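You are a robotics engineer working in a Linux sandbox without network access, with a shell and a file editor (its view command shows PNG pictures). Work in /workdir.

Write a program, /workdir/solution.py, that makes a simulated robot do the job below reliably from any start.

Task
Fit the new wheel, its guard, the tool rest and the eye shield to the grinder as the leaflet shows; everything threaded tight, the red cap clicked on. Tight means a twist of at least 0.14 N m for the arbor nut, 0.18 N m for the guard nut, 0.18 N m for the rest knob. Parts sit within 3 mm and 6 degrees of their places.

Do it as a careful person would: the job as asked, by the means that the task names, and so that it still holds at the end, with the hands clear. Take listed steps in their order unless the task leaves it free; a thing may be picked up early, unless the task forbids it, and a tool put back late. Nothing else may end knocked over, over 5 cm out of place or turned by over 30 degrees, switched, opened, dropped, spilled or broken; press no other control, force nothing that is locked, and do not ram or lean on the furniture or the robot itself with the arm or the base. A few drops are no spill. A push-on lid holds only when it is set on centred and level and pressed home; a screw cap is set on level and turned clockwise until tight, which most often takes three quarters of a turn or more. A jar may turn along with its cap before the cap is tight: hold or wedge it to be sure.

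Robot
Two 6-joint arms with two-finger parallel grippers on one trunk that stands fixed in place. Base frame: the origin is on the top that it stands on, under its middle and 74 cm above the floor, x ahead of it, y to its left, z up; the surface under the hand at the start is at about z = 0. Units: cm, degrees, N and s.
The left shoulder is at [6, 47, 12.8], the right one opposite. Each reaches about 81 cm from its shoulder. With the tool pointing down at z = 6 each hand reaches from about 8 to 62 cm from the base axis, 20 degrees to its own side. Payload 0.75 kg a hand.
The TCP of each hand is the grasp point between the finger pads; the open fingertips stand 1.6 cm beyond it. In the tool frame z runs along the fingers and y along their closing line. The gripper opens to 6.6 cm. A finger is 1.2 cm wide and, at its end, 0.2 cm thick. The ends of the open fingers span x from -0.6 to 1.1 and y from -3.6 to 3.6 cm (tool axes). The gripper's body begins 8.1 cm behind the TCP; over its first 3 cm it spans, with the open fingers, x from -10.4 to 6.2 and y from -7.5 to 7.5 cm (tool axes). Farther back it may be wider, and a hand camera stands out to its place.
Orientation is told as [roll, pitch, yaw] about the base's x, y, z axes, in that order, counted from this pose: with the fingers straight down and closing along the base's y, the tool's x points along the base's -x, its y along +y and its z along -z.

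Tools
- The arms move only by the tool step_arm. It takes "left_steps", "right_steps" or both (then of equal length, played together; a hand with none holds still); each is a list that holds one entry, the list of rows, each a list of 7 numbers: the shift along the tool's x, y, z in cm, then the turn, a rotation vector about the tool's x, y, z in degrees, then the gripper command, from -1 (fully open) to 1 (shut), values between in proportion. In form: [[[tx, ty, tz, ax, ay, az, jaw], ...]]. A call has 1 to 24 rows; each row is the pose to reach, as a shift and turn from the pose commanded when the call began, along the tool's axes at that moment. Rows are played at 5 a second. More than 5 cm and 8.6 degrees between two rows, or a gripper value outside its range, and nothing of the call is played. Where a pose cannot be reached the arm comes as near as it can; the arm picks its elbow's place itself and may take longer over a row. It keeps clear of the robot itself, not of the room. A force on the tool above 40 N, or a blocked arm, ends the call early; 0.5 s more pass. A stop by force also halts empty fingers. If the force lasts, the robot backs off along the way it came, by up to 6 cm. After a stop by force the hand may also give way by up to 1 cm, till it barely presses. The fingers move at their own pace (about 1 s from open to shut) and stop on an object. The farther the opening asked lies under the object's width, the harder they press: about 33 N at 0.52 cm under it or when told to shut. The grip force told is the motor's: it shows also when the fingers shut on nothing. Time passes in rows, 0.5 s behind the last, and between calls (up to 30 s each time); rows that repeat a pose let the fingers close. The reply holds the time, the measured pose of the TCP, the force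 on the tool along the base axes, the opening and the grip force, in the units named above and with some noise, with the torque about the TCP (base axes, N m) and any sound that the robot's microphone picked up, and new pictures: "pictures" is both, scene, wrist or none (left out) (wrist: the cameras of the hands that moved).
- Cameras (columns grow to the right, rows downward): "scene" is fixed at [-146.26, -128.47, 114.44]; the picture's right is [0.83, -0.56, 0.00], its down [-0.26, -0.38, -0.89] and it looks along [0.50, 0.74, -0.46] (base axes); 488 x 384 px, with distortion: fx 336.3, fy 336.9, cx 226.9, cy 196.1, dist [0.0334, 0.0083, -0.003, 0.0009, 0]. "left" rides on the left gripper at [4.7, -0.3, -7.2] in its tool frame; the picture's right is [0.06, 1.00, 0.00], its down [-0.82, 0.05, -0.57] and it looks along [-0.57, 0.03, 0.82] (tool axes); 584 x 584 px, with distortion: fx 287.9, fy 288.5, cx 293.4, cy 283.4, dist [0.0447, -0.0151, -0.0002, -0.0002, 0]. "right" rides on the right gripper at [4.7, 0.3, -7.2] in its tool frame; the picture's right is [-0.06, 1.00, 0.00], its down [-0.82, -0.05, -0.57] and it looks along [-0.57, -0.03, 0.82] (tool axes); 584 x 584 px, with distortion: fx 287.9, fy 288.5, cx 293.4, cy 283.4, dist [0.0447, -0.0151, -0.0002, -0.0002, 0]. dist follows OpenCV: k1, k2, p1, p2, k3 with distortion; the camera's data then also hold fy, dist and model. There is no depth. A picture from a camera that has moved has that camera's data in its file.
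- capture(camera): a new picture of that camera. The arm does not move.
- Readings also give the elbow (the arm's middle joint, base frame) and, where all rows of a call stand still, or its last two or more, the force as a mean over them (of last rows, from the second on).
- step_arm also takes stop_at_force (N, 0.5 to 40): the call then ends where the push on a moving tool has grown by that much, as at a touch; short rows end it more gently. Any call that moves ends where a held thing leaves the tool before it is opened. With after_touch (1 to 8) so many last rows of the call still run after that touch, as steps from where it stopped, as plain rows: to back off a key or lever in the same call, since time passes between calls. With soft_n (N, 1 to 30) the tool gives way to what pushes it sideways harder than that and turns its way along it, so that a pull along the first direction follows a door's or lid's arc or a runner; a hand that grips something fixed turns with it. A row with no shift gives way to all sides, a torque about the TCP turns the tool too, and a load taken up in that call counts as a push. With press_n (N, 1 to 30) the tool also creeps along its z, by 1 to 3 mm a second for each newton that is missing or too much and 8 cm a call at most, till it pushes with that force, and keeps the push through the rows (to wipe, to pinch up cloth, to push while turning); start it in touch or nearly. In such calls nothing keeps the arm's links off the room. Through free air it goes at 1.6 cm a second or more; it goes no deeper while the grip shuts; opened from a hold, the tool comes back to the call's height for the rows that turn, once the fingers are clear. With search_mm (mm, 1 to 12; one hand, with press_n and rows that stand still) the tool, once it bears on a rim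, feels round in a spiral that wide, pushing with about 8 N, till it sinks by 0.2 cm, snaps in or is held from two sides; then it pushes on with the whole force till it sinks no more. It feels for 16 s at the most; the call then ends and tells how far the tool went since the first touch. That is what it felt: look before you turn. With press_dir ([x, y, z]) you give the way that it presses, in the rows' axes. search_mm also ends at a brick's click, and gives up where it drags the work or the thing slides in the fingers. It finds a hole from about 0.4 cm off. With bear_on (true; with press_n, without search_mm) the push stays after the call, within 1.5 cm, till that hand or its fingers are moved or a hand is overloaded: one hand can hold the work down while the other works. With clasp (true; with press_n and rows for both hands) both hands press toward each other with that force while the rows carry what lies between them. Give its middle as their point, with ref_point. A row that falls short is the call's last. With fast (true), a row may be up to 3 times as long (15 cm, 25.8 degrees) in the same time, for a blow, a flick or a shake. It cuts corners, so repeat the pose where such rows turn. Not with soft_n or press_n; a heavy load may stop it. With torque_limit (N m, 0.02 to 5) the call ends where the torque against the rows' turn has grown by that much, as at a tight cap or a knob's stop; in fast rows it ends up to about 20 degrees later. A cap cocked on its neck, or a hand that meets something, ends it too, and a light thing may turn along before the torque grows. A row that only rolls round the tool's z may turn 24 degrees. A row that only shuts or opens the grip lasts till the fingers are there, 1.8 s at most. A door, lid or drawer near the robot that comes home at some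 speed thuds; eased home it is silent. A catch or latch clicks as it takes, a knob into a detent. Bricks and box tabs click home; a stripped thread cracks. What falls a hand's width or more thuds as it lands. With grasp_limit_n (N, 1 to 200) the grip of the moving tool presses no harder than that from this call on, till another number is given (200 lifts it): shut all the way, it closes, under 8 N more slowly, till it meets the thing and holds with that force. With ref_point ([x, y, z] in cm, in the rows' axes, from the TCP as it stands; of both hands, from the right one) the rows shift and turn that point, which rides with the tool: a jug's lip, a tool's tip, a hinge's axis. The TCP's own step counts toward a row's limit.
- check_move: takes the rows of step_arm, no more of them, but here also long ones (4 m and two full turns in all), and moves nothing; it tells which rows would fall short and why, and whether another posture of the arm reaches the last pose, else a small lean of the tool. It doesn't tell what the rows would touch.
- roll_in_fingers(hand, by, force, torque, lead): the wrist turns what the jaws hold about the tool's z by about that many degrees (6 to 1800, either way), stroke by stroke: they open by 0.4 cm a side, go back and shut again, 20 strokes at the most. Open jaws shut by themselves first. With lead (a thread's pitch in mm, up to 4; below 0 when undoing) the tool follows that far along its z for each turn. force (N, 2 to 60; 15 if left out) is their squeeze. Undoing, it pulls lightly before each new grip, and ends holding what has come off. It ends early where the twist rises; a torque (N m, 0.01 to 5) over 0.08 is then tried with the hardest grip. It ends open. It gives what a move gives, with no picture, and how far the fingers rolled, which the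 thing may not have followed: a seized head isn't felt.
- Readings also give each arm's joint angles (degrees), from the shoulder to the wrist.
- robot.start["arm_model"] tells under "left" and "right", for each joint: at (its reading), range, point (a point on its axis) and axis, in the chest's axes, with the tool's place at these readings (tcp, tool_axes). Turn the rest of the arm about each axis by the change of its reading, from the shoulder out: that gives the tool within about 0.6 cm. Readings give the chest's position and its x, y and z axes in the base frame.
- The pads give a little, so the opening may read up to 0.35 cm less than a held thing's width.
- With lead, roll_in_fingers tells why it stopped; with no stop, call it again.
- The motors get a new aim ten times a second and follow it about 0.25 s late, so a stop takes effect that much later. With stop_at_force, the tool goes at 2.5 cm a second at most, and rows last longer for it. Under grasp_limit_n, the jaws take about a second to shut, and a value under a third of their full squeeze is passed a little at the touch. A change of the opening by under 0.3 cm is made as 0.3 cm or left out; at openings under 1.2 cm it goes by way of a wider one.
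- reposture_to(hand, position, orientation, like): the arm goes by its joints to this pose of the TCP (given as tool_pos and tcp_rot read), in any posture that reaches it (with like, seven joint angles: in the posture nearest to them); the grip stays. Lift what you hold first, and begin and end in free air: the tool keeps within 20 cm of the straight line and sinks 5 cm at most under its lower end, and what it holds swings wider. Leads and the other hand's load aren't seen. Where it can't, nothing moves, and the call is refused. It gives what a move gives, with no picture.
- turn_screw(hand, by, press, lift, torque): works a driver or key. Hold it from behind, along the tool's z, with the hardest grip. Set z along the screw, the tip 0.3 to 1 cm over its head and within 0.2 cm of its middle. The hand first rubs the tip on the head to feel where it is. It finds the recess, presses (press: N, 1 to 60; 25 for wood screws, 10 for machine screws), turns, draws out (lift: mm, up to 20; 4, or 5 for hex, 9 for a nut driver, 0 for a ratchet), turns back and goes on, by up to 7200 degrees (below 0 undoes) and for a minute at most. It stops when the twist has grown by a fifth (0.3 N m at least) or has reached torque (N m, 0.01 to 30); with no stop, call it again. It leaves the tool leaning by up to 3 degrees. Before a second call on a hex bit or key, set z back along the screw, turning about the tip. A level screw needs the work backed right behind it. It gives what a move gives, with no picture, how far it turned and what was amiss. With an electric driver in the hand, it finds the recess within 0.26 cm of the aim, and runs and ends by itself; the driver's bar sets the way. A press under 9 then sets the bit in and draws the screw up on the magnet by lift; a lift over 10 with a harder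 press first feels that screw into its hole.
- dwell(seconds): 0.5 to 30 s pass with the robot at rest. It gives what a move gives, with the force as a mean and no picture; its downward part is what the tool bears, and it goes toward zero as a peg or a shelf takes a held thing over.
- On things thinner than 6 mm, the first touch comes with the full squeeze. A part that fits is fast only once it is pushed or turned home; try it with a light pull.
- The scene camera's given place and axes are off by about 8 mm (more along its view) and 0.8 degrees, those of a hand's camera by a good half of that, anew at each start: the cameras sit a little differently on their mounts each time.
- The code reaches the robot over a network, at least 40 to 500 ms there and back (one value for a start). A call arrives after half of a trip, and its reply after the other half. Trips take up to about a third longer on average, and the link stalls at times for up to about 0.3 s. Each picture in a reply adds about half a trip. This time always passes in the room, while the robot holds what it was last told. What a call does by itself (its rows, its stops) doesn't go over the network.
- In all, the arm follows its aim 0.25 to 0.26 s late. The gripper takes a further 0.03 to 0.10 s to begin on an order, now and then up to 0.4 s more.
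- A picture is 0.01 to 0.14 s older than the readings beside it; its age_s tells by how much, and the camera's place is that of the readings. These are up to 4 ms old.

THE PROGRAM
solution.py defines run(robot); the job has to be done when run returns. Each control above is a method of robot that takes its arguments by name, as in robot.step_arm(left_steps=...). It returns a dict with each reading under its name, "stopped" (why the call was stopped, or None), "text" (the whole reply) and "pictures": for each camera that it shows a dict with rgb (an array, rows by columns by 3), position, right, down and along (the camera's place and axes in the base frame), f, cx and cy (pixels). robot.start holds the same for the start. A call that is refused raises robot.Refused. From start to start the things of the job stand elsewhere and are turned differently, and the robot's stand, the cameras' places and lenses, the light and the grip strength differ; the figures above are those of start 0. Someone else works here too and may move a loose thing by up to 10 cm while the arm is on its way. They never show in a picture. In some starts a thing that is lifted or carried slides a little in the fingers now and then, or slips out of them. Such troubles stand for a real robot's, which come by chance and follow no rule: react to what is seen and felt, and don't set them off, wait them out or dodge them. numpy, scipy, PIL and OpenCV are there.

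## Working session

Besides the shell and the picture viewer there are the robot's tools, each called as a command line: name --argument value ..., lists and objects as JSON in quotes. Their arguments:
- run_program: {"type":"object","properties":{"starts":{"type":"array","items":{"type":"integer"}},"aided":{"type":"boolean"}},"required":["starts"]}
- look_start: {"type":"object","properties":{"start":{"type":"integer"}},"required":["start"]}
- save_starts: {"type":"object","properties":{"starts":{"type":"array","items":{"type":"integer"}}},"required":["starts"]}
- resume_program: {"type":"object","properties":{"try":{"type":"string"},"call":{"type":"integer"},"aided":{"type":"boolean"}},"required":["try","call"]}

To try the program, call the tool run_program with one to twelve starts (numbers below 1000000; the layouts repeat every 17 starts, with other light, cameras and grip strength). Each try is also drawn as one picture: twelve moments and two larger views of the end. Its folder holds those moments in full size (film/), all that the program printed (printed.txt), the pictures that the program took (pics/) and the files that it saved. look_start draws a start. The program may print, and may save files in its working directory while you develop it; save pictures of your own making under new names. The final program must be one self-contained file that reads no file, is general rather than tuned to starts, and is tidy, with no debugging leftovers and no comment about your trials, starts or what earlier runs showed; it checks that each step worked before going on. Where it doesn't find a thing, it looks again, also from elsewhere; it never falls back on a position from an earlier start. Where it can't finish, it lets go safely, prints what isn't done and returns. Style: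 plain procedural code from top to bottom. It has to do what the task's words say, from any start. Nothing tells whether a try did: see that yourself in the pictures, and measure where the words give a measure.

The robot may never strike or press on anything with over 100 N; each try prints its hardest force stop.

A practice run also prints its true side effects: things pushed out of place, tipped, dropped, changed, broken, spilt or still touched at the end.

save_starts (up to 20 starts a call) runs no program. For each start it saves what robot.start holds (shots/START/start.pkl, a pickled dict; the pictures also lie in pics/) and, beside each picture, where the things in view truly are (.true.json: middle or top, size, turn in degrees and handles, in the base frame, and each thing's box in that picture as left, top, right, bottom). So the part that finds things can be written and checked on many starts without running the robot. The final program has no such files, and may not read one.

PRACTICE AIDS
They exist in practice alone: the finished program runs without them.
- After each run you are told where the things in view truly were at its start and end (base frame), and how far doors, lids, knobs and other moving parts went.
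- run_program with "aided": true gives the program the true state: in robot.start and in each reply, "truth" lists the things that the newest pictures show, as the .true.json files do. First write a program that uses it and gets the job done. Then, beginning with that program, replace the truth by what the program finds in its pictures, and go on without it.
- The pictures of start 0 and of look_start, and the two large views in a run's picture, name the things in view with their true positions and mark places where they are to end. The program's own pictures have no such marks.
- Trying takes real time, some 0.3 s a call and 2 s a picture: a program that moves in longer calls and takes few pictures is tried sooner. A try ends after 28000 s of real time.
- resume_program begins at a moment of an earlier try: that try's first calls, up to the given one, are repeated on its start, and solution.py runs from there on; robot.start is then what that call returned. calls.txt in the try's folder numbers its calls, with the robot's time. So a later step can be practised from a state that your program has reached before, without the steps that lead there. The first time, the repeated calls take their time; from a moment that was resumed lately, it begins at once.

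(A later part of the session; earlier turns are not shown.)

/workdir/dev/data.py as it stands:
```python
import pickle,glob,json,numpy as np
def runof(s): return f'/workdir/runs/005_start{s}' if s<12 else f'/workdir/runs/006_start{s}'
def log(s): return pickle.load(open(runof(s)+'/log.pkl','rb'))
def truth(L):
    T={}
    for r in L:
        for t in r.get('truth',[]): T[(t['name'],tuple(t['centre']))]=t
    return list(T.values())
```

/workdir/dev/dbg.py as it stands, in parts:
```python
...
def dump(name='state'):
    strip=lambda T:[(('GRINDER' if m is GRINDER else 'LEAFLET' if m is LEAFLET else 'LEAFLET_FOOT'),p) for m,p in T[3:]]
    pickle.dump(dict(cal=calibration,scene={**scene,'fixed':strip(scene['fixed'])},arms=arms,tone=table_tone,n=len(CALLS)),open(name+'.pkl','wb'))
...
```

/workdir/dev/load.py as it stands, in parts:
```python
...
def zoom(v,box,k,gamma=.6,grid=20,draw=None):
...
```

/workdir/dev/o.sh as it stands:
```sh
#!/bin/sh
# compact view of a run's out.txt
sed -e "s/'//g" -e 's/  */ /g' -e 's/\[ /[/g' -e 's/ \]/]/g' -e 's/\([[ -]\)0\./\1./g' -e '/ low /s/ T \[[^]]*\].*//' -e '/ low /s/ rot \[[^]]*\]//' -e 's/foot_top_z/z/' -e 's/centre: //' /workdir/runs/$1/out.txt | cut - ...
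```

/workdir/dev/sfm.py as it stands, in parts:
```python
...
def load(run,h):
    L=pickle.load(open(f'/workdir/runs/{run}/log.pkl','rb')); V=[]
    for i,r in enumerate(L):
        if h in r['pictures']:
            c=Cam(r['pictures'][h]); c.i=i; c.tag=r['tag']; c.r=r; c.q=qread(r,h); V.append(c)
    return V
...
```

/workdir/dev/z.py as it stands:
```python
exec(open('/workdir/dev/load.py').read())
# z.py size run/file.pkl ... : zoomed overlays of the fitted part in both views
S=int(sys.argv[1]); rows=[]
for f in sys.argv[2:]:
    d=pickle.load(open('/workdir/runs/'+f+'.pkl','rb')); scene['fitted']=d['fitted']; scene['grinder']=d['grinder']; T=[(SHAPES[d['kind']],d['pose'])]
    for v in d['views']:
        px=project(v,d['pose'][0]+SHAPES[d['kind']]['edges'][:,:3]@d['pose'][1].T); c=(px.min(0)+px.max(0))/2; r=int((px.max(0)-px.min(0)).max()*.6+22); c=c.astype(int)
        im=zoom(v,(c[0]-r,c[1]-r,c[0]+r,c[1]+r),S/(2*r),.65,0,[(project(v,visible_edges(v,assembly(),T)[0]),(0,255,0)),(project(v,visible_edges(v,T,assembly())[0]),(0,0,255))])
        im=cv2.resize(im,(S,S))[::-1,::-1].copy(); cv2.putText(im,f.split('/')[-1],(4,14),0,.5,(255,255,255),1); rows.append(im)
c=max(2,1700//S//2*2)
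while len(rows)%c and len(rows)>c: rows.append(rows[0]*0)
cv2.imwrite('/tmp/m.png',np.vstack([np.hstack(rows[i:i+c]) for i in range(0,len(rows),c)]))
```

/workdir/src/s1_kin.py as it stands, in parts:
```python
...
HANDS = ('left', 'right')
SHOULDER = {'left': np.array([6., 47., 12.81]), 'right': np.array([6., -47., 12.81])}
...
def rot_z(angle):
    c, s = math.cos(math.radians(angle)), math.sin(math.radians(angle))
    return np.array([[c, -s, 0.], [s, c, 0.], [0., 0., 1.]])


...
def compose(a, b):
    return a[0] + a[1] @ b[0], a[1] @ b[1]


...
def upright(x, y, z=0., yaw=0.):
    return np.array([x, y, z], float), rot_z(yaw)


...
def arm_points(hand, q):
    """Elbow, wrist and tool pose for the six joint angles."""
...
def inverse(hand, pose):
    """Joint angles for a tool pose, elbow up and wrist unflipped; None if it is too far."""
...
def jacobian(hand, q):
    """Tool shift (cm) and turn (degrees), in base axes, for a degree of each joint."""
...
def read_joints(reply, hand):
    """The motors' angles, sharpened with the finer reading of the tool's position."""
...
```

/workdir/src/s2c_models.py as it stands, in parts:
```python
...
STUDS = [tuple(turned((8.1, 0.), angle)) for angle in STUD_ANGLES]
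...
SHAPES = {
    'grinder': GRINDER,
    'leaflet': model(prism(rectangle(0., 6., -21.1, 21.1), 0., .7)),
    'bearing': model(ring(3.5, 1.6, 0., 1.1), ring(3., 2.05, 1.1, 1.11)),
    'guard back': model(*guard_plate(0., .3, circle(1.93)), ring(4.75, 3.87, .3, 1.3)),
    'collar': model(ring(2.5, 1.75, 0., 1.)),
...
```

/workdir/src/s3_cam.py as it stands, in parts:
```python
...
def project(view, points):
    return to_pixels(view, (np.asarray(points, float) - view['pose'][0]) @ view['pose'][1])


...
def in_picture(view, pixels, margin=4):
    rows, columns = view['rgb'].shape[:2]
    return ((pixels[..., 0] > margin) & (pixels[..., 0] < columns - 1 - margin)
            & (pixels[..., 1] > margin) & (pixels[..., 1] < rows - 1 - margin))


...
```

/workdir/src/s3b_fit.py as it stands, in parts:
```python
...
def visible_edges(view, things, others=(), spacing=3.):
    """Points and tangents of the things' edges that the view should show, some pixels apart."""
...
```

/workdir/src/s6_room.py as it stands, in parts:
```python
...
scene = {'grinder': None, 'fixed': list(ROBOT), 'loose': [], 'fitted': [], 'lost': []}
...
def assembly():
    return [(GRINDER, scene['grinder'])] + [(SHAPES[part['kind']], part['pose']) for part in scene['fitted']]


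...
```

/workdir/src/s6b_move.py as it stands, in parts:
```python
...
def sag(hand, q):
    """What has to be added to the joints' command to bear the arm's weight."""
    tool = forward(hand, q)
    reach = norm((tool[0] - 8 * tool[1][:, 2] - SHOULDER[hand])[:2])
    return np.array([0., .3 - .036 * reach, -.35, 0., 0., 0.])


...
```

```bash
cd /workdir; for s in 0 1 3 5; do echo "--- $s"; dev/o.sh 015_start$s 170 | grep -v " low \| fits\|dumped\| aim \|measured\|aimed True\|lowered True" | sed -e 's/ T \[[^]]*\]//' -e 's/lean \[-*\. -*\.\]//' -e '/picked/s/F \[[^]]*\]//' -e '/wiggle/s/rot.*F/F/' -e '/wiggle/s/ w .*//'; done
```

```text
--- 0
14 cal True
14 True 208.2334005832672
14 missing []
16 ===== 0 bearing 1.65 left -30.0 [10.37 31.15 -.]  yaw .0 None .3 255
21 ! step_arm {left hand out of reach, approached as far as the arm can: "row 3 (row 3: the arm would meet the robots body; short by .5 cm and .0 degrees)"}
23 picked [10.26 31.19 -.]  yaw -156.0 .74  w 3.27 g 32.7 [-.01 . .25] rot [-.3 -.3 -.1]
49 seen .87 [-.02 .03 .01] rot [.2 -. -.] [{[40.3, -2.0, 12.4], yaw: -118.0, tilt: 0, z: [11.8, 12.9]}]
49 ===== 1 guard back 1.37 left -30.0 [42.43 17.23 -.]  yaw -73.9 None .4 416
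57 picked [42.41 17.3 -.]  yaw -73.7 .62  w 4.58 g 32.9 [-.19 -. .23] rot [-.5 -. -.3]
75 lowered False
--- 1
14 cal True
14 True 202.9982237815857
14 missing []
16 ===== 0 bearing 1.17 right 30.0 [21.2 16.92 -.]  yaw .0 None .4 251
23 picked [21.15 16.8 -.]  yaw 72.0 .69  w 3.29 g 22.1 [.31 . .31] rot [.2 .1 .2]
47 seen .9 [.02 .02 -.] rot [-.3 -.3 -.] [{[40.3, -22.0, 12.4], yaw: -105.0, tilt: 0, z: [11.8, 12.9]}]
47 ===== 1 guard back .62 right 20.0 [56.45 -8.22 .]  yaw -144.1 None .5 382
55 LOST right [55.45 -8.68 4.56]
55 not picked .6756173892139424
59 search guard back [55.45 -8.68] 3 [([48.9 -2.02 -.]  yaw -146.5, .67)]
59 ===== 1 guard back .38 right 20.0 [48.9 -2.02 -.]  yaw -146.5 None .4 440
67 picked [48.89 -2.11 -.]  yaw -146.5 .69  w 4.6 g 21.8 [.25 -. .34] rot [.4 .3 -.]
87 seen .67 [-. -.02 -.01] rot [.1 .1 .4] [{[42.2, -22.0, 13.2], yaw: -89.0, tilt: 0, z: [12.5, 13.8]}]
87 ===== 2 collar .46 right 10.0 [37.86 -7.18 -.]  yaw -.0 None .7 589
96 picked [37.87 -7.27 -.]  yaw -36.0 .68  w 2.37 g 21.4 [.05 . -.02] rot [.2 -. -.1]
116 seen .74 [.03 -.08 -.07] rot [.4 .2 .] [{[40.3, -22.0, 13.4], yaw: -79.0, tilt: 0, z: [12.9, 13.9]}]
116 ===== 3 flange .0 right 10.0 [32.22 3.55 -.]  yaw -.0 None .4 735
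124 picked [32.23 3.4 -.]  yaw 48.0 .68  w 4.23 g 21.8 [.14 . .14] rot [.1 .6 .1]
141 seen .57 [.07 .03 -.09] rot [-.6 -.1 .] [{[40.3, -22.0, 14.3], yaw: 48.0, tilt: 0, z: [13.9, 14.7]}]
141 ===== 4 bush .0 right .0 [23.23 -20.83 -.]  yaw .0 None .7 853
149 picked [23.27 -20.87 -.]  yaw 120.0 .57  w 2.3 g 22.2 [.03 . -.05] rot [.1 -. -.4]
168 seen .7 [-.01 .02 -.17] rot [-.1 .2 .] [{[40.3, -22.0, 15.5], yaw: -44.0, tilt: 0, z: [14.7, 16.3]}]
168 ===== 5 wheel 5.41 left 10.0 [49.49 13.03 3.]  yaw -.0 True 1.3 985
176 picked [49.46 13.09 3.]  yaw -.0 .71  w 5.08 g 22.3 [.02 . -.05] rot [.1 .1 -.1]
183 put True
183 ===== 5 wheel 2.91 right 20.0 [25.99 1.91 .]  yaw .0 None .6 1052
191 LOST right [24.53 5.37 4.09]
191 not picked .46964236432050155
197 search wheel [24.53 5.37] 3 [([24.94 1.49 -.]  yaw .0, .82)]
197 ===== 5 wheel 2.91 right 20.0 [24.94 1.49 -.]  yaw .0 None .7 1125
205 picked [24.88 1.46 -.]  yaw 12.0 .48  w 5.11 g 21.5 [.13 . .04] rot [.2 . -.1]
225 seen .65 [.05 .06 -.07] rot [-.4 -.2 .] [{[40.3, -21.9, 15.5], yaw: -116.0, tilt: 0, z: [14.7, 16.3]}]
225 ===== 6 flange 1.87 right 30.0 [34.5 15.5 -.]  yaw .0 None .3 1255
233 picked [34.42 15.29 -.]  yaw 60.0 .61  w 4.19 g 22.3 [.46 . .29] rot [.1 .5 -.1]
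250 wiggle [.01 .09 1.46] F [-1.9 1.7 2.8]
252 wiggle [-.05 .09 1.26] F [-3.9 -.1 1.8]
254 wiggle [-.09 .1 .95] F [-9.7 -2.6 2.6]
260 seen .68 [.07 .02 -.08] rot [-.1 -1.9 -.] [{[40.4, -22.0, 16.7], yaw: 166.0, tilt: 0, z: [16.3, 17.1]}]
260 ===== 7 arbor nut .0 right .0 [25.05 -32.67 .]  yaw -.0 None .9 1449
269 picked [24.99 -32.68 .]  yaw -180.0 .63  w 2.85 g 21.7 [-. . -.07] rot [-. .1 -.1]
278 touch [.03 -. .6] rot [.1 -.2 .3] F [2. .8 14.] w 2.83 g 21.7 [{[40.3, -22.0, 18.5], yaw: 106.0, tilt: 0, z: [17.9, 19.1]}]
278 swing 102.0 -102.0
279 turn -51.0 [.02 -.05 .55] rot [-.1 .2 -50.5] F [3.1 2.5 8.5] w 2.83 g 21.5 [{[40.3, -22.0, 18.4], yaw: 55.0, tilt: 0, z: [17.8, 19.1]}]
280 turn -102.0 [-.05 -.06 .52] rot [-.2 -.2 -101.5] F [4.3 2.8 8.4] w 2.83 g 22.1 [{[40.3, -22.0, 18.4], yaw: 4.0, tilt: 0, z: [17.8, 19.0]}]
283 back [.11 .06 .27] rot [-.4 .2 101.6] [{[40.3, -22.0, 18.4], yaw: 4.0, tilt: 0, z: [17.8, 19.0]}]
284 shut F [4.8 4.4 -.2] w 2.85 g 22.1
285 turn .0 [. -.03 .15] rot [.1 .3 -.1] F [2.5 .9 8.9] w 2.83 g 22.6 [{[40.3, -22.0, 18.4], yaw: -103.0, tilt: 0, z: [17.8, 19.0]}]
286 turn -102.0 [-.03 -.05 .11] rot [-.2 -.3 -101.9] F [6. 2.1 6.4] w 2.83 g 22.2 [{[40.3, -22.0, 18.3], yaw: 155.0, tilt: 0, z: [17.7, 18.9]}]
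289 back [-.02 .03 .21] rot [-.2 -.2 101.3] [{[40.3, -22.0, 18.4], yaw: -3.0, tilt: 0, z: [17.8, 19.0]}]
290 shut F [4.8 2.8 6.1] w 2.83 g 21.9
291 turn .0 [.03 -. .15] rot [.3 . .3] F [-.2 -.4 4.2] w 2.83 g 21.8 [{[40.3, -22.0, 18.4], yaw: -104.0, tilt: 0, z: [17.8, 19.0]}]
292 turn -102.0 [-. -.05 .1] rot [.1 -.3 -101.6] F [4.8 2.2 5.3] w 2.83 g 22.3 [{[40.3, -22.0, 18.3], yaw: 154.0, tilt: 0, z: [17.7, 18.9]}]
295 back [-.03 .04 .2] rot [-.3 -.1 101.3] [{[40.3, -22.0, 18.4], yaw: -3.0, tilt: 0, z: [17.8, 19.0]}]
296 shut F [5.1 4.2 6.3] w 2.83 g 21.9
--- 3
14 cal True
14 True 195.41909909248352
14 missing []
16 ===== 0 bearing .73 right 20.0 [16.06 9.97 .]  yaw -.0 None .3 242
23 picked [16.04 9.94 -.]  yaw 72.0 .74  w 3.31 g 23.0 [.13 . .04] rot [-.1 .2 .2]
49 seen .88 [. .01 .] rot [-.4 .2 -.] [{[40.3, -2.0, 12.4], yaw: -119.0, tilt: 0, z: [11.8, 12.9]}]
49 ===== 1 guard back 1.87 left 30.0 [38.9 18.6 -.]  yaw -34.9 None .3 364
57 picked [38.96 18.61 -.]  yaw -35.3 .54  w 4.7 g 22.9 [.01 -. -.06] rot [.1 .1 -.2]
69 wiggle [.08 .1 4.89] F [-3.3 3.5 -5.9]
71 wiggle [.06 .1 4.73] F [-4.4 4.9 -6.5]
72 lowered False
--- 5
14 cal True
14 True 206.5751702785492
14 missing []
16 ===== 0 bearing .52 left 20.0 [11.76 29.06 -.]  yaw .0 None .4 253
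23 picked [11.74 29.08 -.]  yaw 24.0 .76  w 3.35 g 31.3 [.05 . -.2] rot [.2 .1 .1]
45 wiggle [.04 -.04 .67] F [-.6 .9 2.9]
49 wiggle [.04 -.04 .67] F [-2.2 1.8 -.6]
53 wiggle [.04 -.04 .67] F [-2.7 3. -.6]
56 wiggle [.01 -. .66] F [-5.7 6. -3.5]
58 lowered False
```

```bash
cd /workdir && dev/o.sh 015_start0 150 | sed -n '/= 1 guard/,$p' | grep -v fits; dev/o.sh 015_start3 150| sed -n '/= 1 guard/,$p'| grep -v fits;  dev/o.sh 015_start5 150| sed -n '/^3[0-9] /,$p'| grep -v fits | tail -24
```

```text
49 ===== 1 guard back 1.37 left -30.0 [42.43 17.23 -.] lean [. -.] yaw -73.9 None .4 416
57 picked [42.41 17.3 -.] lean [-. -.] yaw -73.7 .62 F [-2.1 .8 -5.3] T [-.1 -.22 .12] w 4.58 g 32.9 [-.19 -. .23] rot [-.5 -. -.3]
61 measured .68 [.03 -.09 .15] rot [.4 .1 2.1] [{[42.0, -2.2, 20.3], yaw: -88.0, tilt: 0, z: [19.5, 21.0]}]
61 aim 1.2 [-.23 -.3 7.19] rot [.5 .1 1.6] F [3.3 -2.6 1.6] T [.15 .1 .] w 4.58 g 33.1
63 measured .68 [-.02 .02 -.02] rot [.2 .1 .1] [{[42.2, -2.0, 19.2], yaw: -89.0, tilt: 0, z: [18.4, 19.9]}]
63 aim .55 [.06 -.01 6.05] rot [.7 .2 .5] F [7.4 -9.8 1.8] T [.22 .06 -.02] w 4.58 g 32.9
63 aimed True
64 low 18.4 [.06 -.03 5.82] F [7. -9.8 2.2]
65 low 18.15 [-. -.01 5.61] F [8.3 -10.3 1.7]
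66 low 17.9 [.06 -.05 5.52] F [8.5 -9.1 3.6]
67 low 17.65 [.05 -.05 5.49] F [4.8 -6.1 -1.]
68 low 17.4 [. -.05 5.26] F [.4 -.7 -2.1]
69 low 15.9 [-.05 .02 3.63] F [4.8 -5.1 1.6]
70 low 14.4 [-.03 -. 2.44] F [3.7 -3.5 2.5]
71 low 12.9 [-.05 . 1.28] F [2.5 -1.5 1.7]
72 low 12.47 [-.03 .06 .81] F [2. -2.5 2.5]
73 low 12.22 [-.03 .01 .78] F [-.2 2.5 .2]
74 low 11.97 [-.05 .06 .33] F [-2.3 5.1 -2.2]
75 low 11.72 [.02 -. .34] F [-.6 .6 1.9]
75 lowered False
75 dumped stuck
77 measured .64 [.02 -.05 -.02] rot [-.2 . .2] [{[42.2, -2.0, 13.5], yaw: -90.0, tilt: 1, z: [12.6, 14.4]}]
49 ===== 1 guard back 1.87 left 30.0 [38.9 18.6 -.] lean [. -.] yaw -34.9 None .3 364
57 picked [38.96 18.61 -.] lean [. -.] yaw -35.3 .54 F [-.4 -.3 -5.7] T [-.06 -.09 .07] w 4.7 g 22.9 [.01 -. -.06] rot [.1 .1 -.2]
61 measured .63 [.03 -. .02] rot [-.2 .2 -.] [{[42.3, -2.1, 19.2], yaw: -89.0, tilt: 1, z: [18.5, 20.0]}]
61 aim 1.2 [.22 -.05 6.11] rot [.4 .5 .1] F [10.6 -12. 3.9] T [.17 .07 -.01] w 4.7 g 22.8
63 measured .64 [.02 -.01 .01] rot [-. . .] [{[42.1, -2.0, 19.1], yaw: -89.0, tilt: 0, z: [18.4, 19.9]}]
63 aim .55 [. .04 5.99] rot [.2 .4 -.1] F [10.5 -11.2 2.] T [.17 .07 -.06] w 4.7 g 23.0
63 aimed True
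64 low 18.34 [.06 -.01 5.68] F [11.2 -9.7 4.3]
65 low 18.09 [-.06 .09 5.67] F [-2.1 2.8 -4.8]
66 low 17.84 [.08 -.02 5.23] F [7. -8.7 2.4]
67 low 16.34 [.06 -.09 4.48] F [9.1 -8.8 8.]
68 low 14.84 [.09 -.2 4.32] F [7.5 -4.9 15.6]
69 wiggle [.08 .1 4.89] rot [-.4 -1.2 -.2] F [-3.3 3.5 -5.9] T [-.16 .01 -.12] w 4.7 g 23.0
70 low 15.84 [.13 -.05 4.33] F [7.6 -6.1 12.]
71 wiggle [.06 .1 4.73] rot [-.5 -1.1 -.1] F [-4.4 4.9 -6.5] T [-.11 -.13 -.02] w 4.7 g 22.8
72 low 15.68 [.13 -.01 4.36] F [2. -1.5 3.6]
72 lowered False
72 dumped stuck
74 measured .49 [-.13 -.06 -.19] rot [11.2 .3 1.2] [{[42.2, -2.1, 17.4], yaw: -90.0, tilt: 11, z: [15.2, 19.6]}]
38 low 13.9 [.03 -.12 2.01] F [1.4 .4 1.9]
39 low 13.65 [. -.08 1.8] F [3.3 -2.3 4.1]
40 low 13.4 [.01 -.04 1.5] F [3.8 -2.6 2.9]
41 low 13.05 [-.01 -.03 1.08] F [3.8 -3. 2.8]
42 low 12.8 [. -.05 .86] F [1.4 .1 1.8]
43 low 12.55 [.01 -.04 .67] F [1.9 -2. 7.]
44 low 12.3 [.02 -.06 .66] F [.5 .8 11.7]
45 wiggle [.04 -.04 .67] rot [-.7 .1 .2] F [-.6 .9 2.9] T [-.01 .06 -.01] w 3.35 g 30.7
46 low 12.17 [.03 -.04 .67] F [-1.9 3.9 8.6]
47 low 11.92 [.05 -.06 .66] F [-2.2 4.4 8.8]
48 low 11.67 [.05 -.07 .67] F [. 2.2 16.9]
49 wiggle [.04 -.04 .67] rot [-.5 -.1 -.1] F [-2.2 1.8 -.6] T [.09 .04 -.05] w 3.35 g 31.2
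50 low 12.17 [.04 -.06 .67] F [-2.8 5.9 4.1]
51 low 11.92 [.05 -.06 .67] F [-3.3 7. 8.9]
52 low 11.67 [.05 -.06 .67] F [. 3.1 16.6]
53 wiggle [.04 -.04 .67] rot [-.7 . .2] F [-2.7 3. -.6] T [-.1 -.1 .07] w 3.35 g 30.9
54 low 12.17 [.04 -.02 .66] F [-2.9 5.8 5.7]
55 low 11.92 [.04 -.07 .66] F [1.9 1.4 16.7]
56 wiggle [.01 -. .66] rot [-.5 . .2] F [-5.7 6. -3.5] T [-.15 -.17 .02] w 3.35 g 30.7
57 low 12.16 [.02 -.03 .68] F [-1. 3.9 6.4]
58 low 11.91 [.01 -.07 .67] F [1.3 1.1 13.5]
58 lowered False
58 dumped stuck
60 measured .81 [-.01 .04 -.05] rot [-.3 -.1 -.] [{[35.3, 3.0, 13.0], yaw: 45.0, tilt: 0, z: [12.5, 13.6]}]
```

```bash
cd /workdir && cat > /tmp/a7.py <<'E'
exec(open('/workdir/dev/load.py').read())
D=[]
for r in ('014_start1','015_start0','015_start1','015_start3','015_start5'):
  C=pickle.load(open(f'runs/{r}/calls.pkl','rb')); last={}
  for n,c in enumerate(C):
    x=c[4]
    if c[0]!='step_arm': continue
    for h in HANDS:
        q=read_joints(x,h); cq=inverse(h,c[3][h])
        if h in c[2] and h in last and not x.get('stopped'):
            D.append(dict(r=r,n=n+1,h=h,q=q,dq=q-last[h][0],dc=cq-last[h][1],lag=cq-q,F=np.array(x[h+'_wrist_force']),T=np.array(x[h+'_ft_torque']),hold=x[h+'_finger_force']>10 and x[h+'_gripper_width']>.1,w=x[h+'_gripper_width']))
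        last[h]=q,cq
pickle.dump(D,open('/tmp/D.pkl','wb')); print(len(D))
def geo(d):
    e,w,t=arm_points(d['h'],d['q']); u=rot_z(d['q'][0])[:,0]; s=SHOULDER[d['h']]; return (e-s)@u,(w-e)@u,(t[0]-w)@u
for i in range(6):
    S=[d for d in D if .2<abs(d['dq'][i])<12 and np.abs(d['dq']).max()<15 and abs(d['w']-5.1)>.1]
    y=np.array([d['lag'][i] for d in S]); sg=np.sign([d['dq'][i] for d in S]); G=np.array([geo(d) for d in S])/30
    A=np.c_[sg,np.ones(len(S)),G,sg*G.sum(1)] if i in(1,2,4) else np.c_[sg,np.ones(len(S))]
    w=np.ones(len(S))
    for _ in range(10): k=np.linalg.lstsq(A*w[:,None],y*w,rcond=None)[0]; e=y-A@k; w=1/np.sqrt(1+(e/.2)**2)
    print(i,len(S),k,'mad',1.48*np.median(np.abs(e)),{r[-6:]+h[0]:round(float(np.median(ee)),2) for r in sorted({d['r'] for d in S}) for h in HANDS if len(ee:=[x*g for x,g,d in zip(e,sg,S) if d['r']==r and d['h']==h])>8})
    # with force
    S=D; y=np.array([d['lag'][i] for d in S]); G=np.array([geo(d) for d in S])/30
    X=np.array([np.r_[jacobian(d['h'],d['q'])[:3].T@d['F']*.573,jacobian(d['h'],d['q'])[3:].T@d['T']][[i,6+i]] for d in S]); A=np.c_[X,np.ones(len(S)),G]; w=np.ones(len(S))
    for _ in range(10): k=np.linalg.lstsq(A*w[:,None],y*w,rcond=None)[0]; e=y-A@k; w=1/np.sqrt(1+(e/.2)**2)
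    print('   F',k,'mad',1.48*np.median(np.abs(e)),'of',y.std())
for d in D:
    if d['r']=='015_start3' and 57<=d['n']<=68 or d['r']=='015_start0' and 62<=d['n']<=75: print(d['n'],d['h'][0],'q',d['q'][1:3].round(0),'dq',d['dq'][[1,2,4]],'dc',d['dc'][[1,2,4]],'lag',d['lag'][[1,2,4]],sag(d['h'],d['q'])[1].round(2),d['F'])
E
python /tmp/a7.py
```

```text
565
0 107 [0.13 0.03] mad 0.10548144633749724 {'start1r': -0.01, 'start0l': 0.09}
   F [-0.16  0.23  0.23 -0.08 -0.18  0.19] mad 0.18612951052141088 of 0.22751060832026848
1 167 [ 0.41  0.4  -0.86 -1.29 -0.54  0.44] mad 0.18422211801594662 {'start1r': 0.02, 'start0l': -0.02, 'start3l': -0.09, 'start5l': 0.0}
   F [-0.12  0.27  2.17  0.42 -3.13  0.62] mad 0.5232815892576934 of 0.9060333920651017
2 263 [ 0.56 -0.67 -0.01  0.39  0.09 -0.04] mad 0.25252874014270993 {'start1r': -0.02, 'start0l': 0.38, 'start3l': -0.07, 'start3r': -0.09, 'start5l': -0.04}
   F [-0.18 -0.05  0.23 -0.02 -0.43  0.06] mad 0.2581735971475445 of 0.49166895180527137
3 174 [ 0.1  -0.11] mad 0.25597212402228464 {'start1r': -0.01, 'start0l': 0.2, 'start3l': -0.06, 'start5l': 0.03}
   F [-0.07 -1.54  0.09  0.05 -0.12 -0.69] mad 0.19878970720077377 of 0.26335876385167356
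4 280 [ 0.34  0.31 -0.1  -0.28 -0.48 -0.08] mad 0.26339495677779723 {'start1r': -0.04, 'start0l': 0.47, 'start3l': -0.04, 'start3r': -0.08, 'start5l': 0.08}
   F [-0.01 -1.08  0.39 -0.07 -0.46 -0.26] mad 0.22687632824889797 of 0.3592598907749871
5 186 [0.13 0.05] mad 0.2597029398887284 {'start1r': -0.01, 'start0l': 0.39, 'start3l': -0.23, 'start5l': -0.12}
   F [ 0.   -3.18 -0.34 -0.15  0.44  0.53] mad 0.27518508154413396 of 0.33295374540776357
62 l q [27. 61.] dq [ 0.02  2.1  -1.69] dc [-1.47  2.18 -1.72] lag [-2.79  0.99 -1.08] -1.68 [ 7.4 -9.8  1.8]
64 l q [27. 62.] dq [-0.3   1.14 -1.17] dc [-0.59  1.29 -1.33] lag [-3.08  1.13 -1.23] -1.68 [ 7.  -9.8  2.2]
65 l q [27. 62.] dq [-0.1   0.6  -0.41] dc [-0.01  0.49 -0.47] lag [-2.98  1.03 -1.3 ] -1.67 [  8.3 -10.3   1.7]
66 l q [26. 63.] dq [-0.22  0.69 -0.91] dc [-0.    0.48 -0.47] lag [-2.77  0.83 -0.86] -1.67 [ 8.5 -9.1  3.6]
67 l q [26. 63.] dq [-0.12  0.29 -0.29] dc [ 0.08  0.47 -0.47] lag [-2.56  1.01 -1.03] -1.67 [ 4.8 -6.1 -1. ]
68 l q [26. 64.] dq [-0.03  0.44 -0.39] dc [ 0.53  0.47 -0.46] lag [-2.    1.04 -1.1 ] -1.67 [ 0.4 -0.7 -2.1]
69 l q [26. 67.] dq [ 0.03  3.03 -2.84] dc [ 0.83  2.64 -2.72] lag [-1.19  0.65 -0.97] -1.67 [ 4.8 -5.1  1.6]
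70 l q [26. 69.] dq [ 0.03  2.36 -2.66] dc [ 0.29  2.4  -2.63] lag [-0.93  0.69 -0.94] -1.67 [ 3.7 -3.5  2.5]
71 l q [26. 72.] dq [ 0.05  2.3  -2.6 ] dc [ 0.44  2.18 -2.55] lag [-0.54  0.56 -0.89] -1.67 [ 2.5 -1.5  1.7]
72 l q [26. 72.] dq [ 0.02  0.85 -0.93] dc [ 0.15  0.59 -0.72] lag [-0.42  0.3  -0.68] -1.66 [ 2.  -2.5  2.5]
73 l q [26. 72.] dq [ 0.03  0.03 -0.19] dc [ 0.09  0.23 -0.41] lag [-0.36  0.49 -0.9 ] -1.67 [-0.2  2.5  0.2]
74 l q [26. 73.] dq [ 0.05  0.79 -0.78] dc [ 0.1   0.43 -0.41] lag [-0.31  0.14 -0.53] -1.66 [-2.3  5.1 -2.2]
75 l q [27. 73.] dq [ 0.06 -0.03 -0.24] dc [ 0.1  -0.32 -0.41] lag [-0.27 -0.16 -0.7 ] -1.67 [-0.6  0.6  1.9]
57 l q [27. 89.] dq [-2.76 -4.67  8.8 ] dc [-4.98 -5.52  9.  ] lag [-2.53 -0.72  0.12] -1.29 [-0.4 -0.3 -5.7]
58 l q [37. 38.] dq [ 10.63 -50.84   6.69] dc [ 12.03 -49.64   5.57] lag [-1.13  0.47 -1.01] -1.72 [-8.7  9.8 -5.2]
59 r q [23. 71.] dq [ 54.38 -31.54 -31.49] dc [ 54.74 -31.95 -31.79] lag [-0.4  -0.54 -0.33] -1.5 [-2.5 -8.  -3.2]
60 l q [37. 42.] dq [-0.06  4.29 -2.94] dc [-1.92  3.9  -2.49] lag [-3.15  0.37 -0.49] -1.74 [ 10.6 -12.    3.9]
62 l q [36. 44.] dq [-0.92  1.9  -0.98] dc [-1.01  1.73 -1.09] lag [-3.24  0.19 -0.6 ] -1.73 [ 10.5 -11.2   2. ]
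64 l q [36. 46.] dq [-0.76  2.03 -1.89] dc [-0.35  1.64 -1.44] lag [-2.84 -0.2  -0.15] -1.73 [11.2 -9.7  4.3]
65 l q [35. 47.] dq [-0.23  0.36  0.07] dc [ 0.11  0.67 -0.3 ] lag [-2.5   0.11 -0.52] -1.72 [-2.1  2.8 -4.8]
66 l q [35. 48.] dq [ 0.02  0.91 -1.11] dc [ 0.56  0.65 -0.74] lag [-1.96 -0.14 -0.15] -1.73 [ 7.  -8.7  2.4]
67 l q [35. 50.] dq [-0.75  2.9  -2.58] dc [-0.96  3.6  -2.95] lag [-2.16  0.55 -0.52] -1.72 [ 9.1 -8.8  8. ]
68 l q [33. 54.] dq [-1.37  3.21 -3.2 ] dc [ 0.81  3.14 -2.75] lag [ 0.02  0.49 -0.07] -1.72 [ 7.5 -4.9 15.6]
```

```bash
cd /workdir && dev/o.sh 015_start1 130 | sed -n '/= 6 flange/,/= 7/p' | grep -v fits | sed -n '3,22p'; cat > /tmp/a8.py <<'E'
exec(open('/workdir/dev/load.py').read())
rows=[]
for f in ('015_start3/aim063','015_start3/aim074'):
    d=pickle.load(open('/workdir/runs/'+f+'.pkl','rb')); scene['fitted']=d['fitted']; scene['grinder']=d['grinder']; T=[(SHAPES[d['kind']],d['pose'])]; row=[]
    for v in d['views']:
        for st in STUDS:
            c=project(v,compose(d['grinder'],upright(*st,18.4))[0])
            if in_picture(v,c,-10):
                r=40; c=c.astype(int); row.append(cv2.resize(zoom(v,(c[0]-r,c[1]-r,c[0]+r,c[1]+r),4,.65,0,[(project(v,visible_edges(v,assembly(),T)[0]),(0,255,0)),(project(v,visible_edges(v,T,assembly())[0]),(0,0,255))]),(320,320))[::-1,::-1])
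    rows.append(np.hstack((row+[row[0]*0]*5)[:5]))
cv2.imwrite('/tmp/m.png',np.vstack(rows))
E
rm -f /tmp/m.png; python /tmp/a8.py
```

```text
237 measured .36 [.23 -.06 -.26] rot [-.2 10.4 .] [{[40.6, -22.0, 19.2], yaw: 164.0, tilt: 28, z: [17.6, 20.9]}]
237 aim 1.2 [.18 -.05 2.56] rot [-.1 10.5 .1] F [6.1 5.7 1.] T [-.1 .16 -.05] w 4.19 g 22.2
239 measured .56 [-.12 .03 .02] rot [.1 18.2 .2] [{[40.3, -21.9, 19.5], yaw: 165.0, tilt: 20, z: [18.2, 20.8]}]
239 aim 1.2 [-.17 .08 2.9] rot [.5 18.4 .3] F [4. 5.9 -.1] T [-.09 .12 -.1] w 4.19 g 21.7
241 measured .73 [-.32 .02 .13] rot [-.1 5.5 .] [{[40.3, -21.9, 19.4], yaw: 166.0, tilt: 3, z: [18.8, 19.9]}]
241 aim 1.2 [-.31 .11 2.88] rot [. 5.5 .1] F [4.9 6.6 -.7] T [.01 .04 -.03] w 4.19 g 21.7
243 measured .72 [.03 .11 -.08] rot [.2 -.2 -.] [{[40.6, -22.0, 19.6], yaw: 165.0, tilt: 2, z: [19.1, 20.1]}]
243 aim 1.2 [-.02 .13 3.03] rot [.6 -.3 -.1] F [.4 -.2 2.4] T [.09 .13 .14] w 4.19 g 21.7
245 measured .74 [.03 -.04 -.] rot [.1 . .] [{[40.6, -22.1, 18.7], yaw: 166.0, tilt: 2, z: [18.2, 19.2]}]
245 aim .55 [.04 -.06 2.1] rot [.3 . .2] F [-.8 1.1 2.9] T [-.04 .03 -.14] w 4.19 g 21.5
245 aimed True
246 low 18.25 [-.02 .05 1.69] F [1.4 -.8 2.1]
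247 low 18.0 [.07 .1 1.7] F [. .5 3.7]
248 low 17.75 [.11 .09 1.68] F [-.3 1.5 6.5]
249 low 17.5 [.15 .08 1.64] F [-.4 1.3 9.1]
250 wiggle [.01 .09 1.46] rot [.2 -.2 .] F [-1.9 1.7 2.8] T [-.03 -.02 -.16] w 4.19 g 21.8
251 low 17.46 [.06 .09 1.44] F [-3.5 .7 7.4]
252 wiggle [-.05 .09 1.26] rot [.1 . .2] F [-3.9 -.1 1.8] T [-.14 -.12 -.15] w 4.19 g 22.3
253 low 17.26 [-.02 .09 1.24] F [-7.6 -2.4 8.7]
254 wiggle [-.09 .1 .95] rot [.1 .2 .1] F [-9.7 -2.6 2.6] T [-.14 .12 -.26] w 4.21 g 21.9
```

View /tmp/m.png

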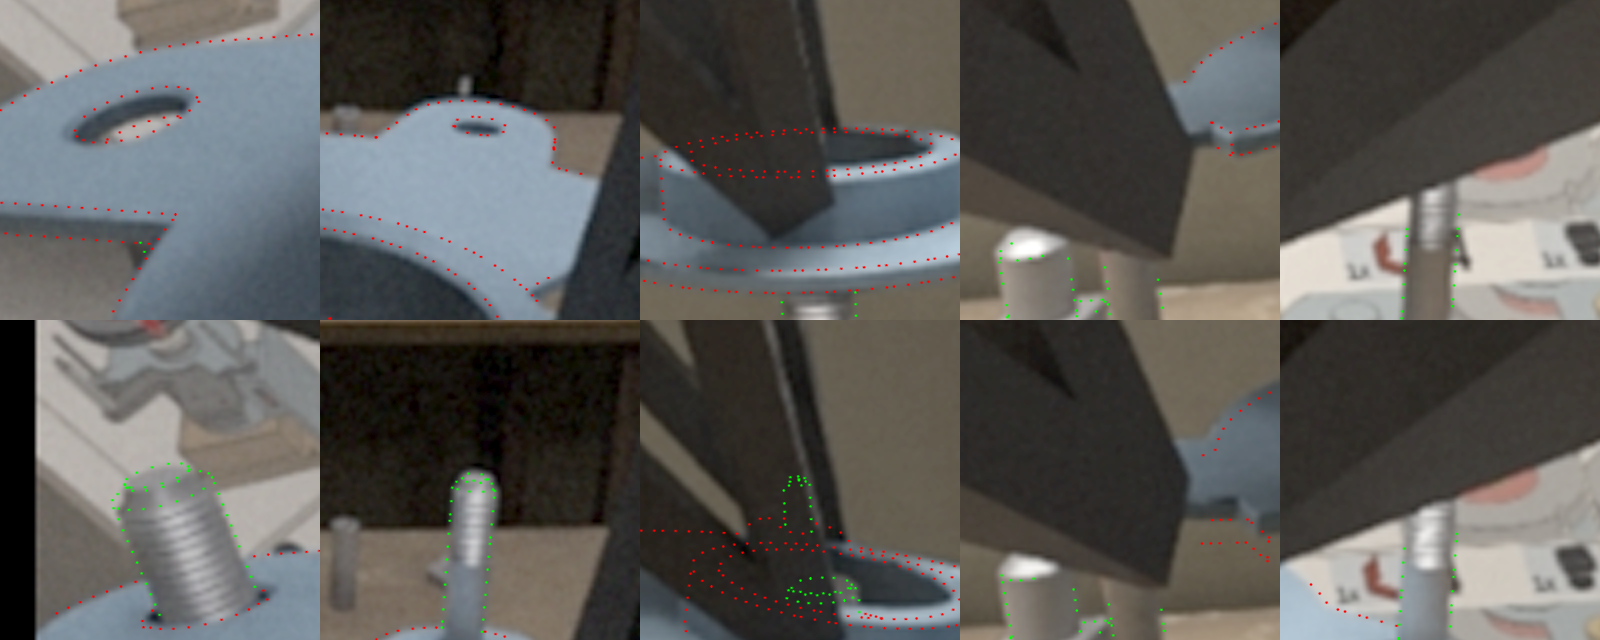

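```bash
cd /workdir && ls runs/015_start1/*.pkl | sed 's/.*\///' | tr '\n' ' '; rm -f /tmp/m.png; python dev/z.py 420 015_start1/aim245 015_start1/aim130 015_start1/aim155 015_start1/aim275 015_start1/aim211 015_start1/seen260
```

```text
after0.pkl after1.pkl after2.pkl after3.pkl after4.pkl after5.pkl after6.pkl aim027.pkl aim029.pkl aim072.pkl aim074.pkl aim100.pkl aim102.pkl aim128.pkl aim130.pkl aim153.pkl aim155.pkl aim157.pkl aim209.pkl aim211.pkl aim237.pkl aim239.pkl aim241.pkl aim243.pkl aim245.pkl aim274.pkl aim276.pkl aimed7.pkl calls.pkl pick022.pkl pick054.pkl pick066.pkl pick095.pkl pick123.pkl pick148.pkl pick175.pkl pick190.pkl pick204.pkl pick232.pkl pick268.pkl search197.pkl search59.pkl seat7.pkl seen047.pkl seen087.pkl seen116.pkl seen141.pkl seen168.pkl seen225.pkl seen260.pkl state.pkl survey.pkl touch.pkl Traceback (most recent call last):
  File "/workdir/dev/z.py", line 5, in <module>
    d=pickle.load(open('/workdir/runs/'+f+'.pkl','rb')); scene['fitted']=d['fitted']; scene['grinder']=d['grinder']; T=[(SHAPES[d['kind']],d['pose'])]
                  ~~~~^^^^^^^^^^^^^^^^^^^^^^^^^^^^^^^^
FileNotFoundError: [Errno 2] No such file or directory: '/workdir/runs/015_start1/aim275.pkl'
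```

```bash
cd /workdir && wc -l src/* dev/*.py dev/*.sh && cat dev/build.sh
```

```text
   169 src/s1_kin.py
   128 src/s2a_solids.py
    23 src/s2b_hand.py
    76 src/s2c_models.py
    60 src/s3_cam.py
   148 src/s3b_fit.py
   138 src/s4_cal.py
   194 src/s5_find.py
   146 src/s6_room.py
   137 src/s6b_move.py
   157 src/s7_plan.py
    94 src/s8_survey.py
   226 src/s9_handle.py
    25 dev/base0.py
    26 dev/camu.py
     8 dev/data.py
    88 dev/dbg.py
    17 dev/e1.py
    35 dev/e2.py
     8 dev/e3.py
     9 dev/e4.py
    47 dev/fit_finger.py
    25 dev/fit_grinder.py
    41 dev/fit_parts.py
    96 dev/load.py
     7 dev/m.py
    10 dev/mkstate.py
    21 dev/mont.py
    89 dev/sfm.py
    31 dev/x2.py
    70 dev/x_base.py
    98 dev/x_survey.py
    12 dev/z.py
     3 dev/build.sh
     3 dev/o.sh
  2465 total
#!/bin/sh
# usage: build.sh [extra files...]  -> solution.py
cd /workdir; cat src/s*.py "$@" > solution.py; python -m py_compile solution.py
```

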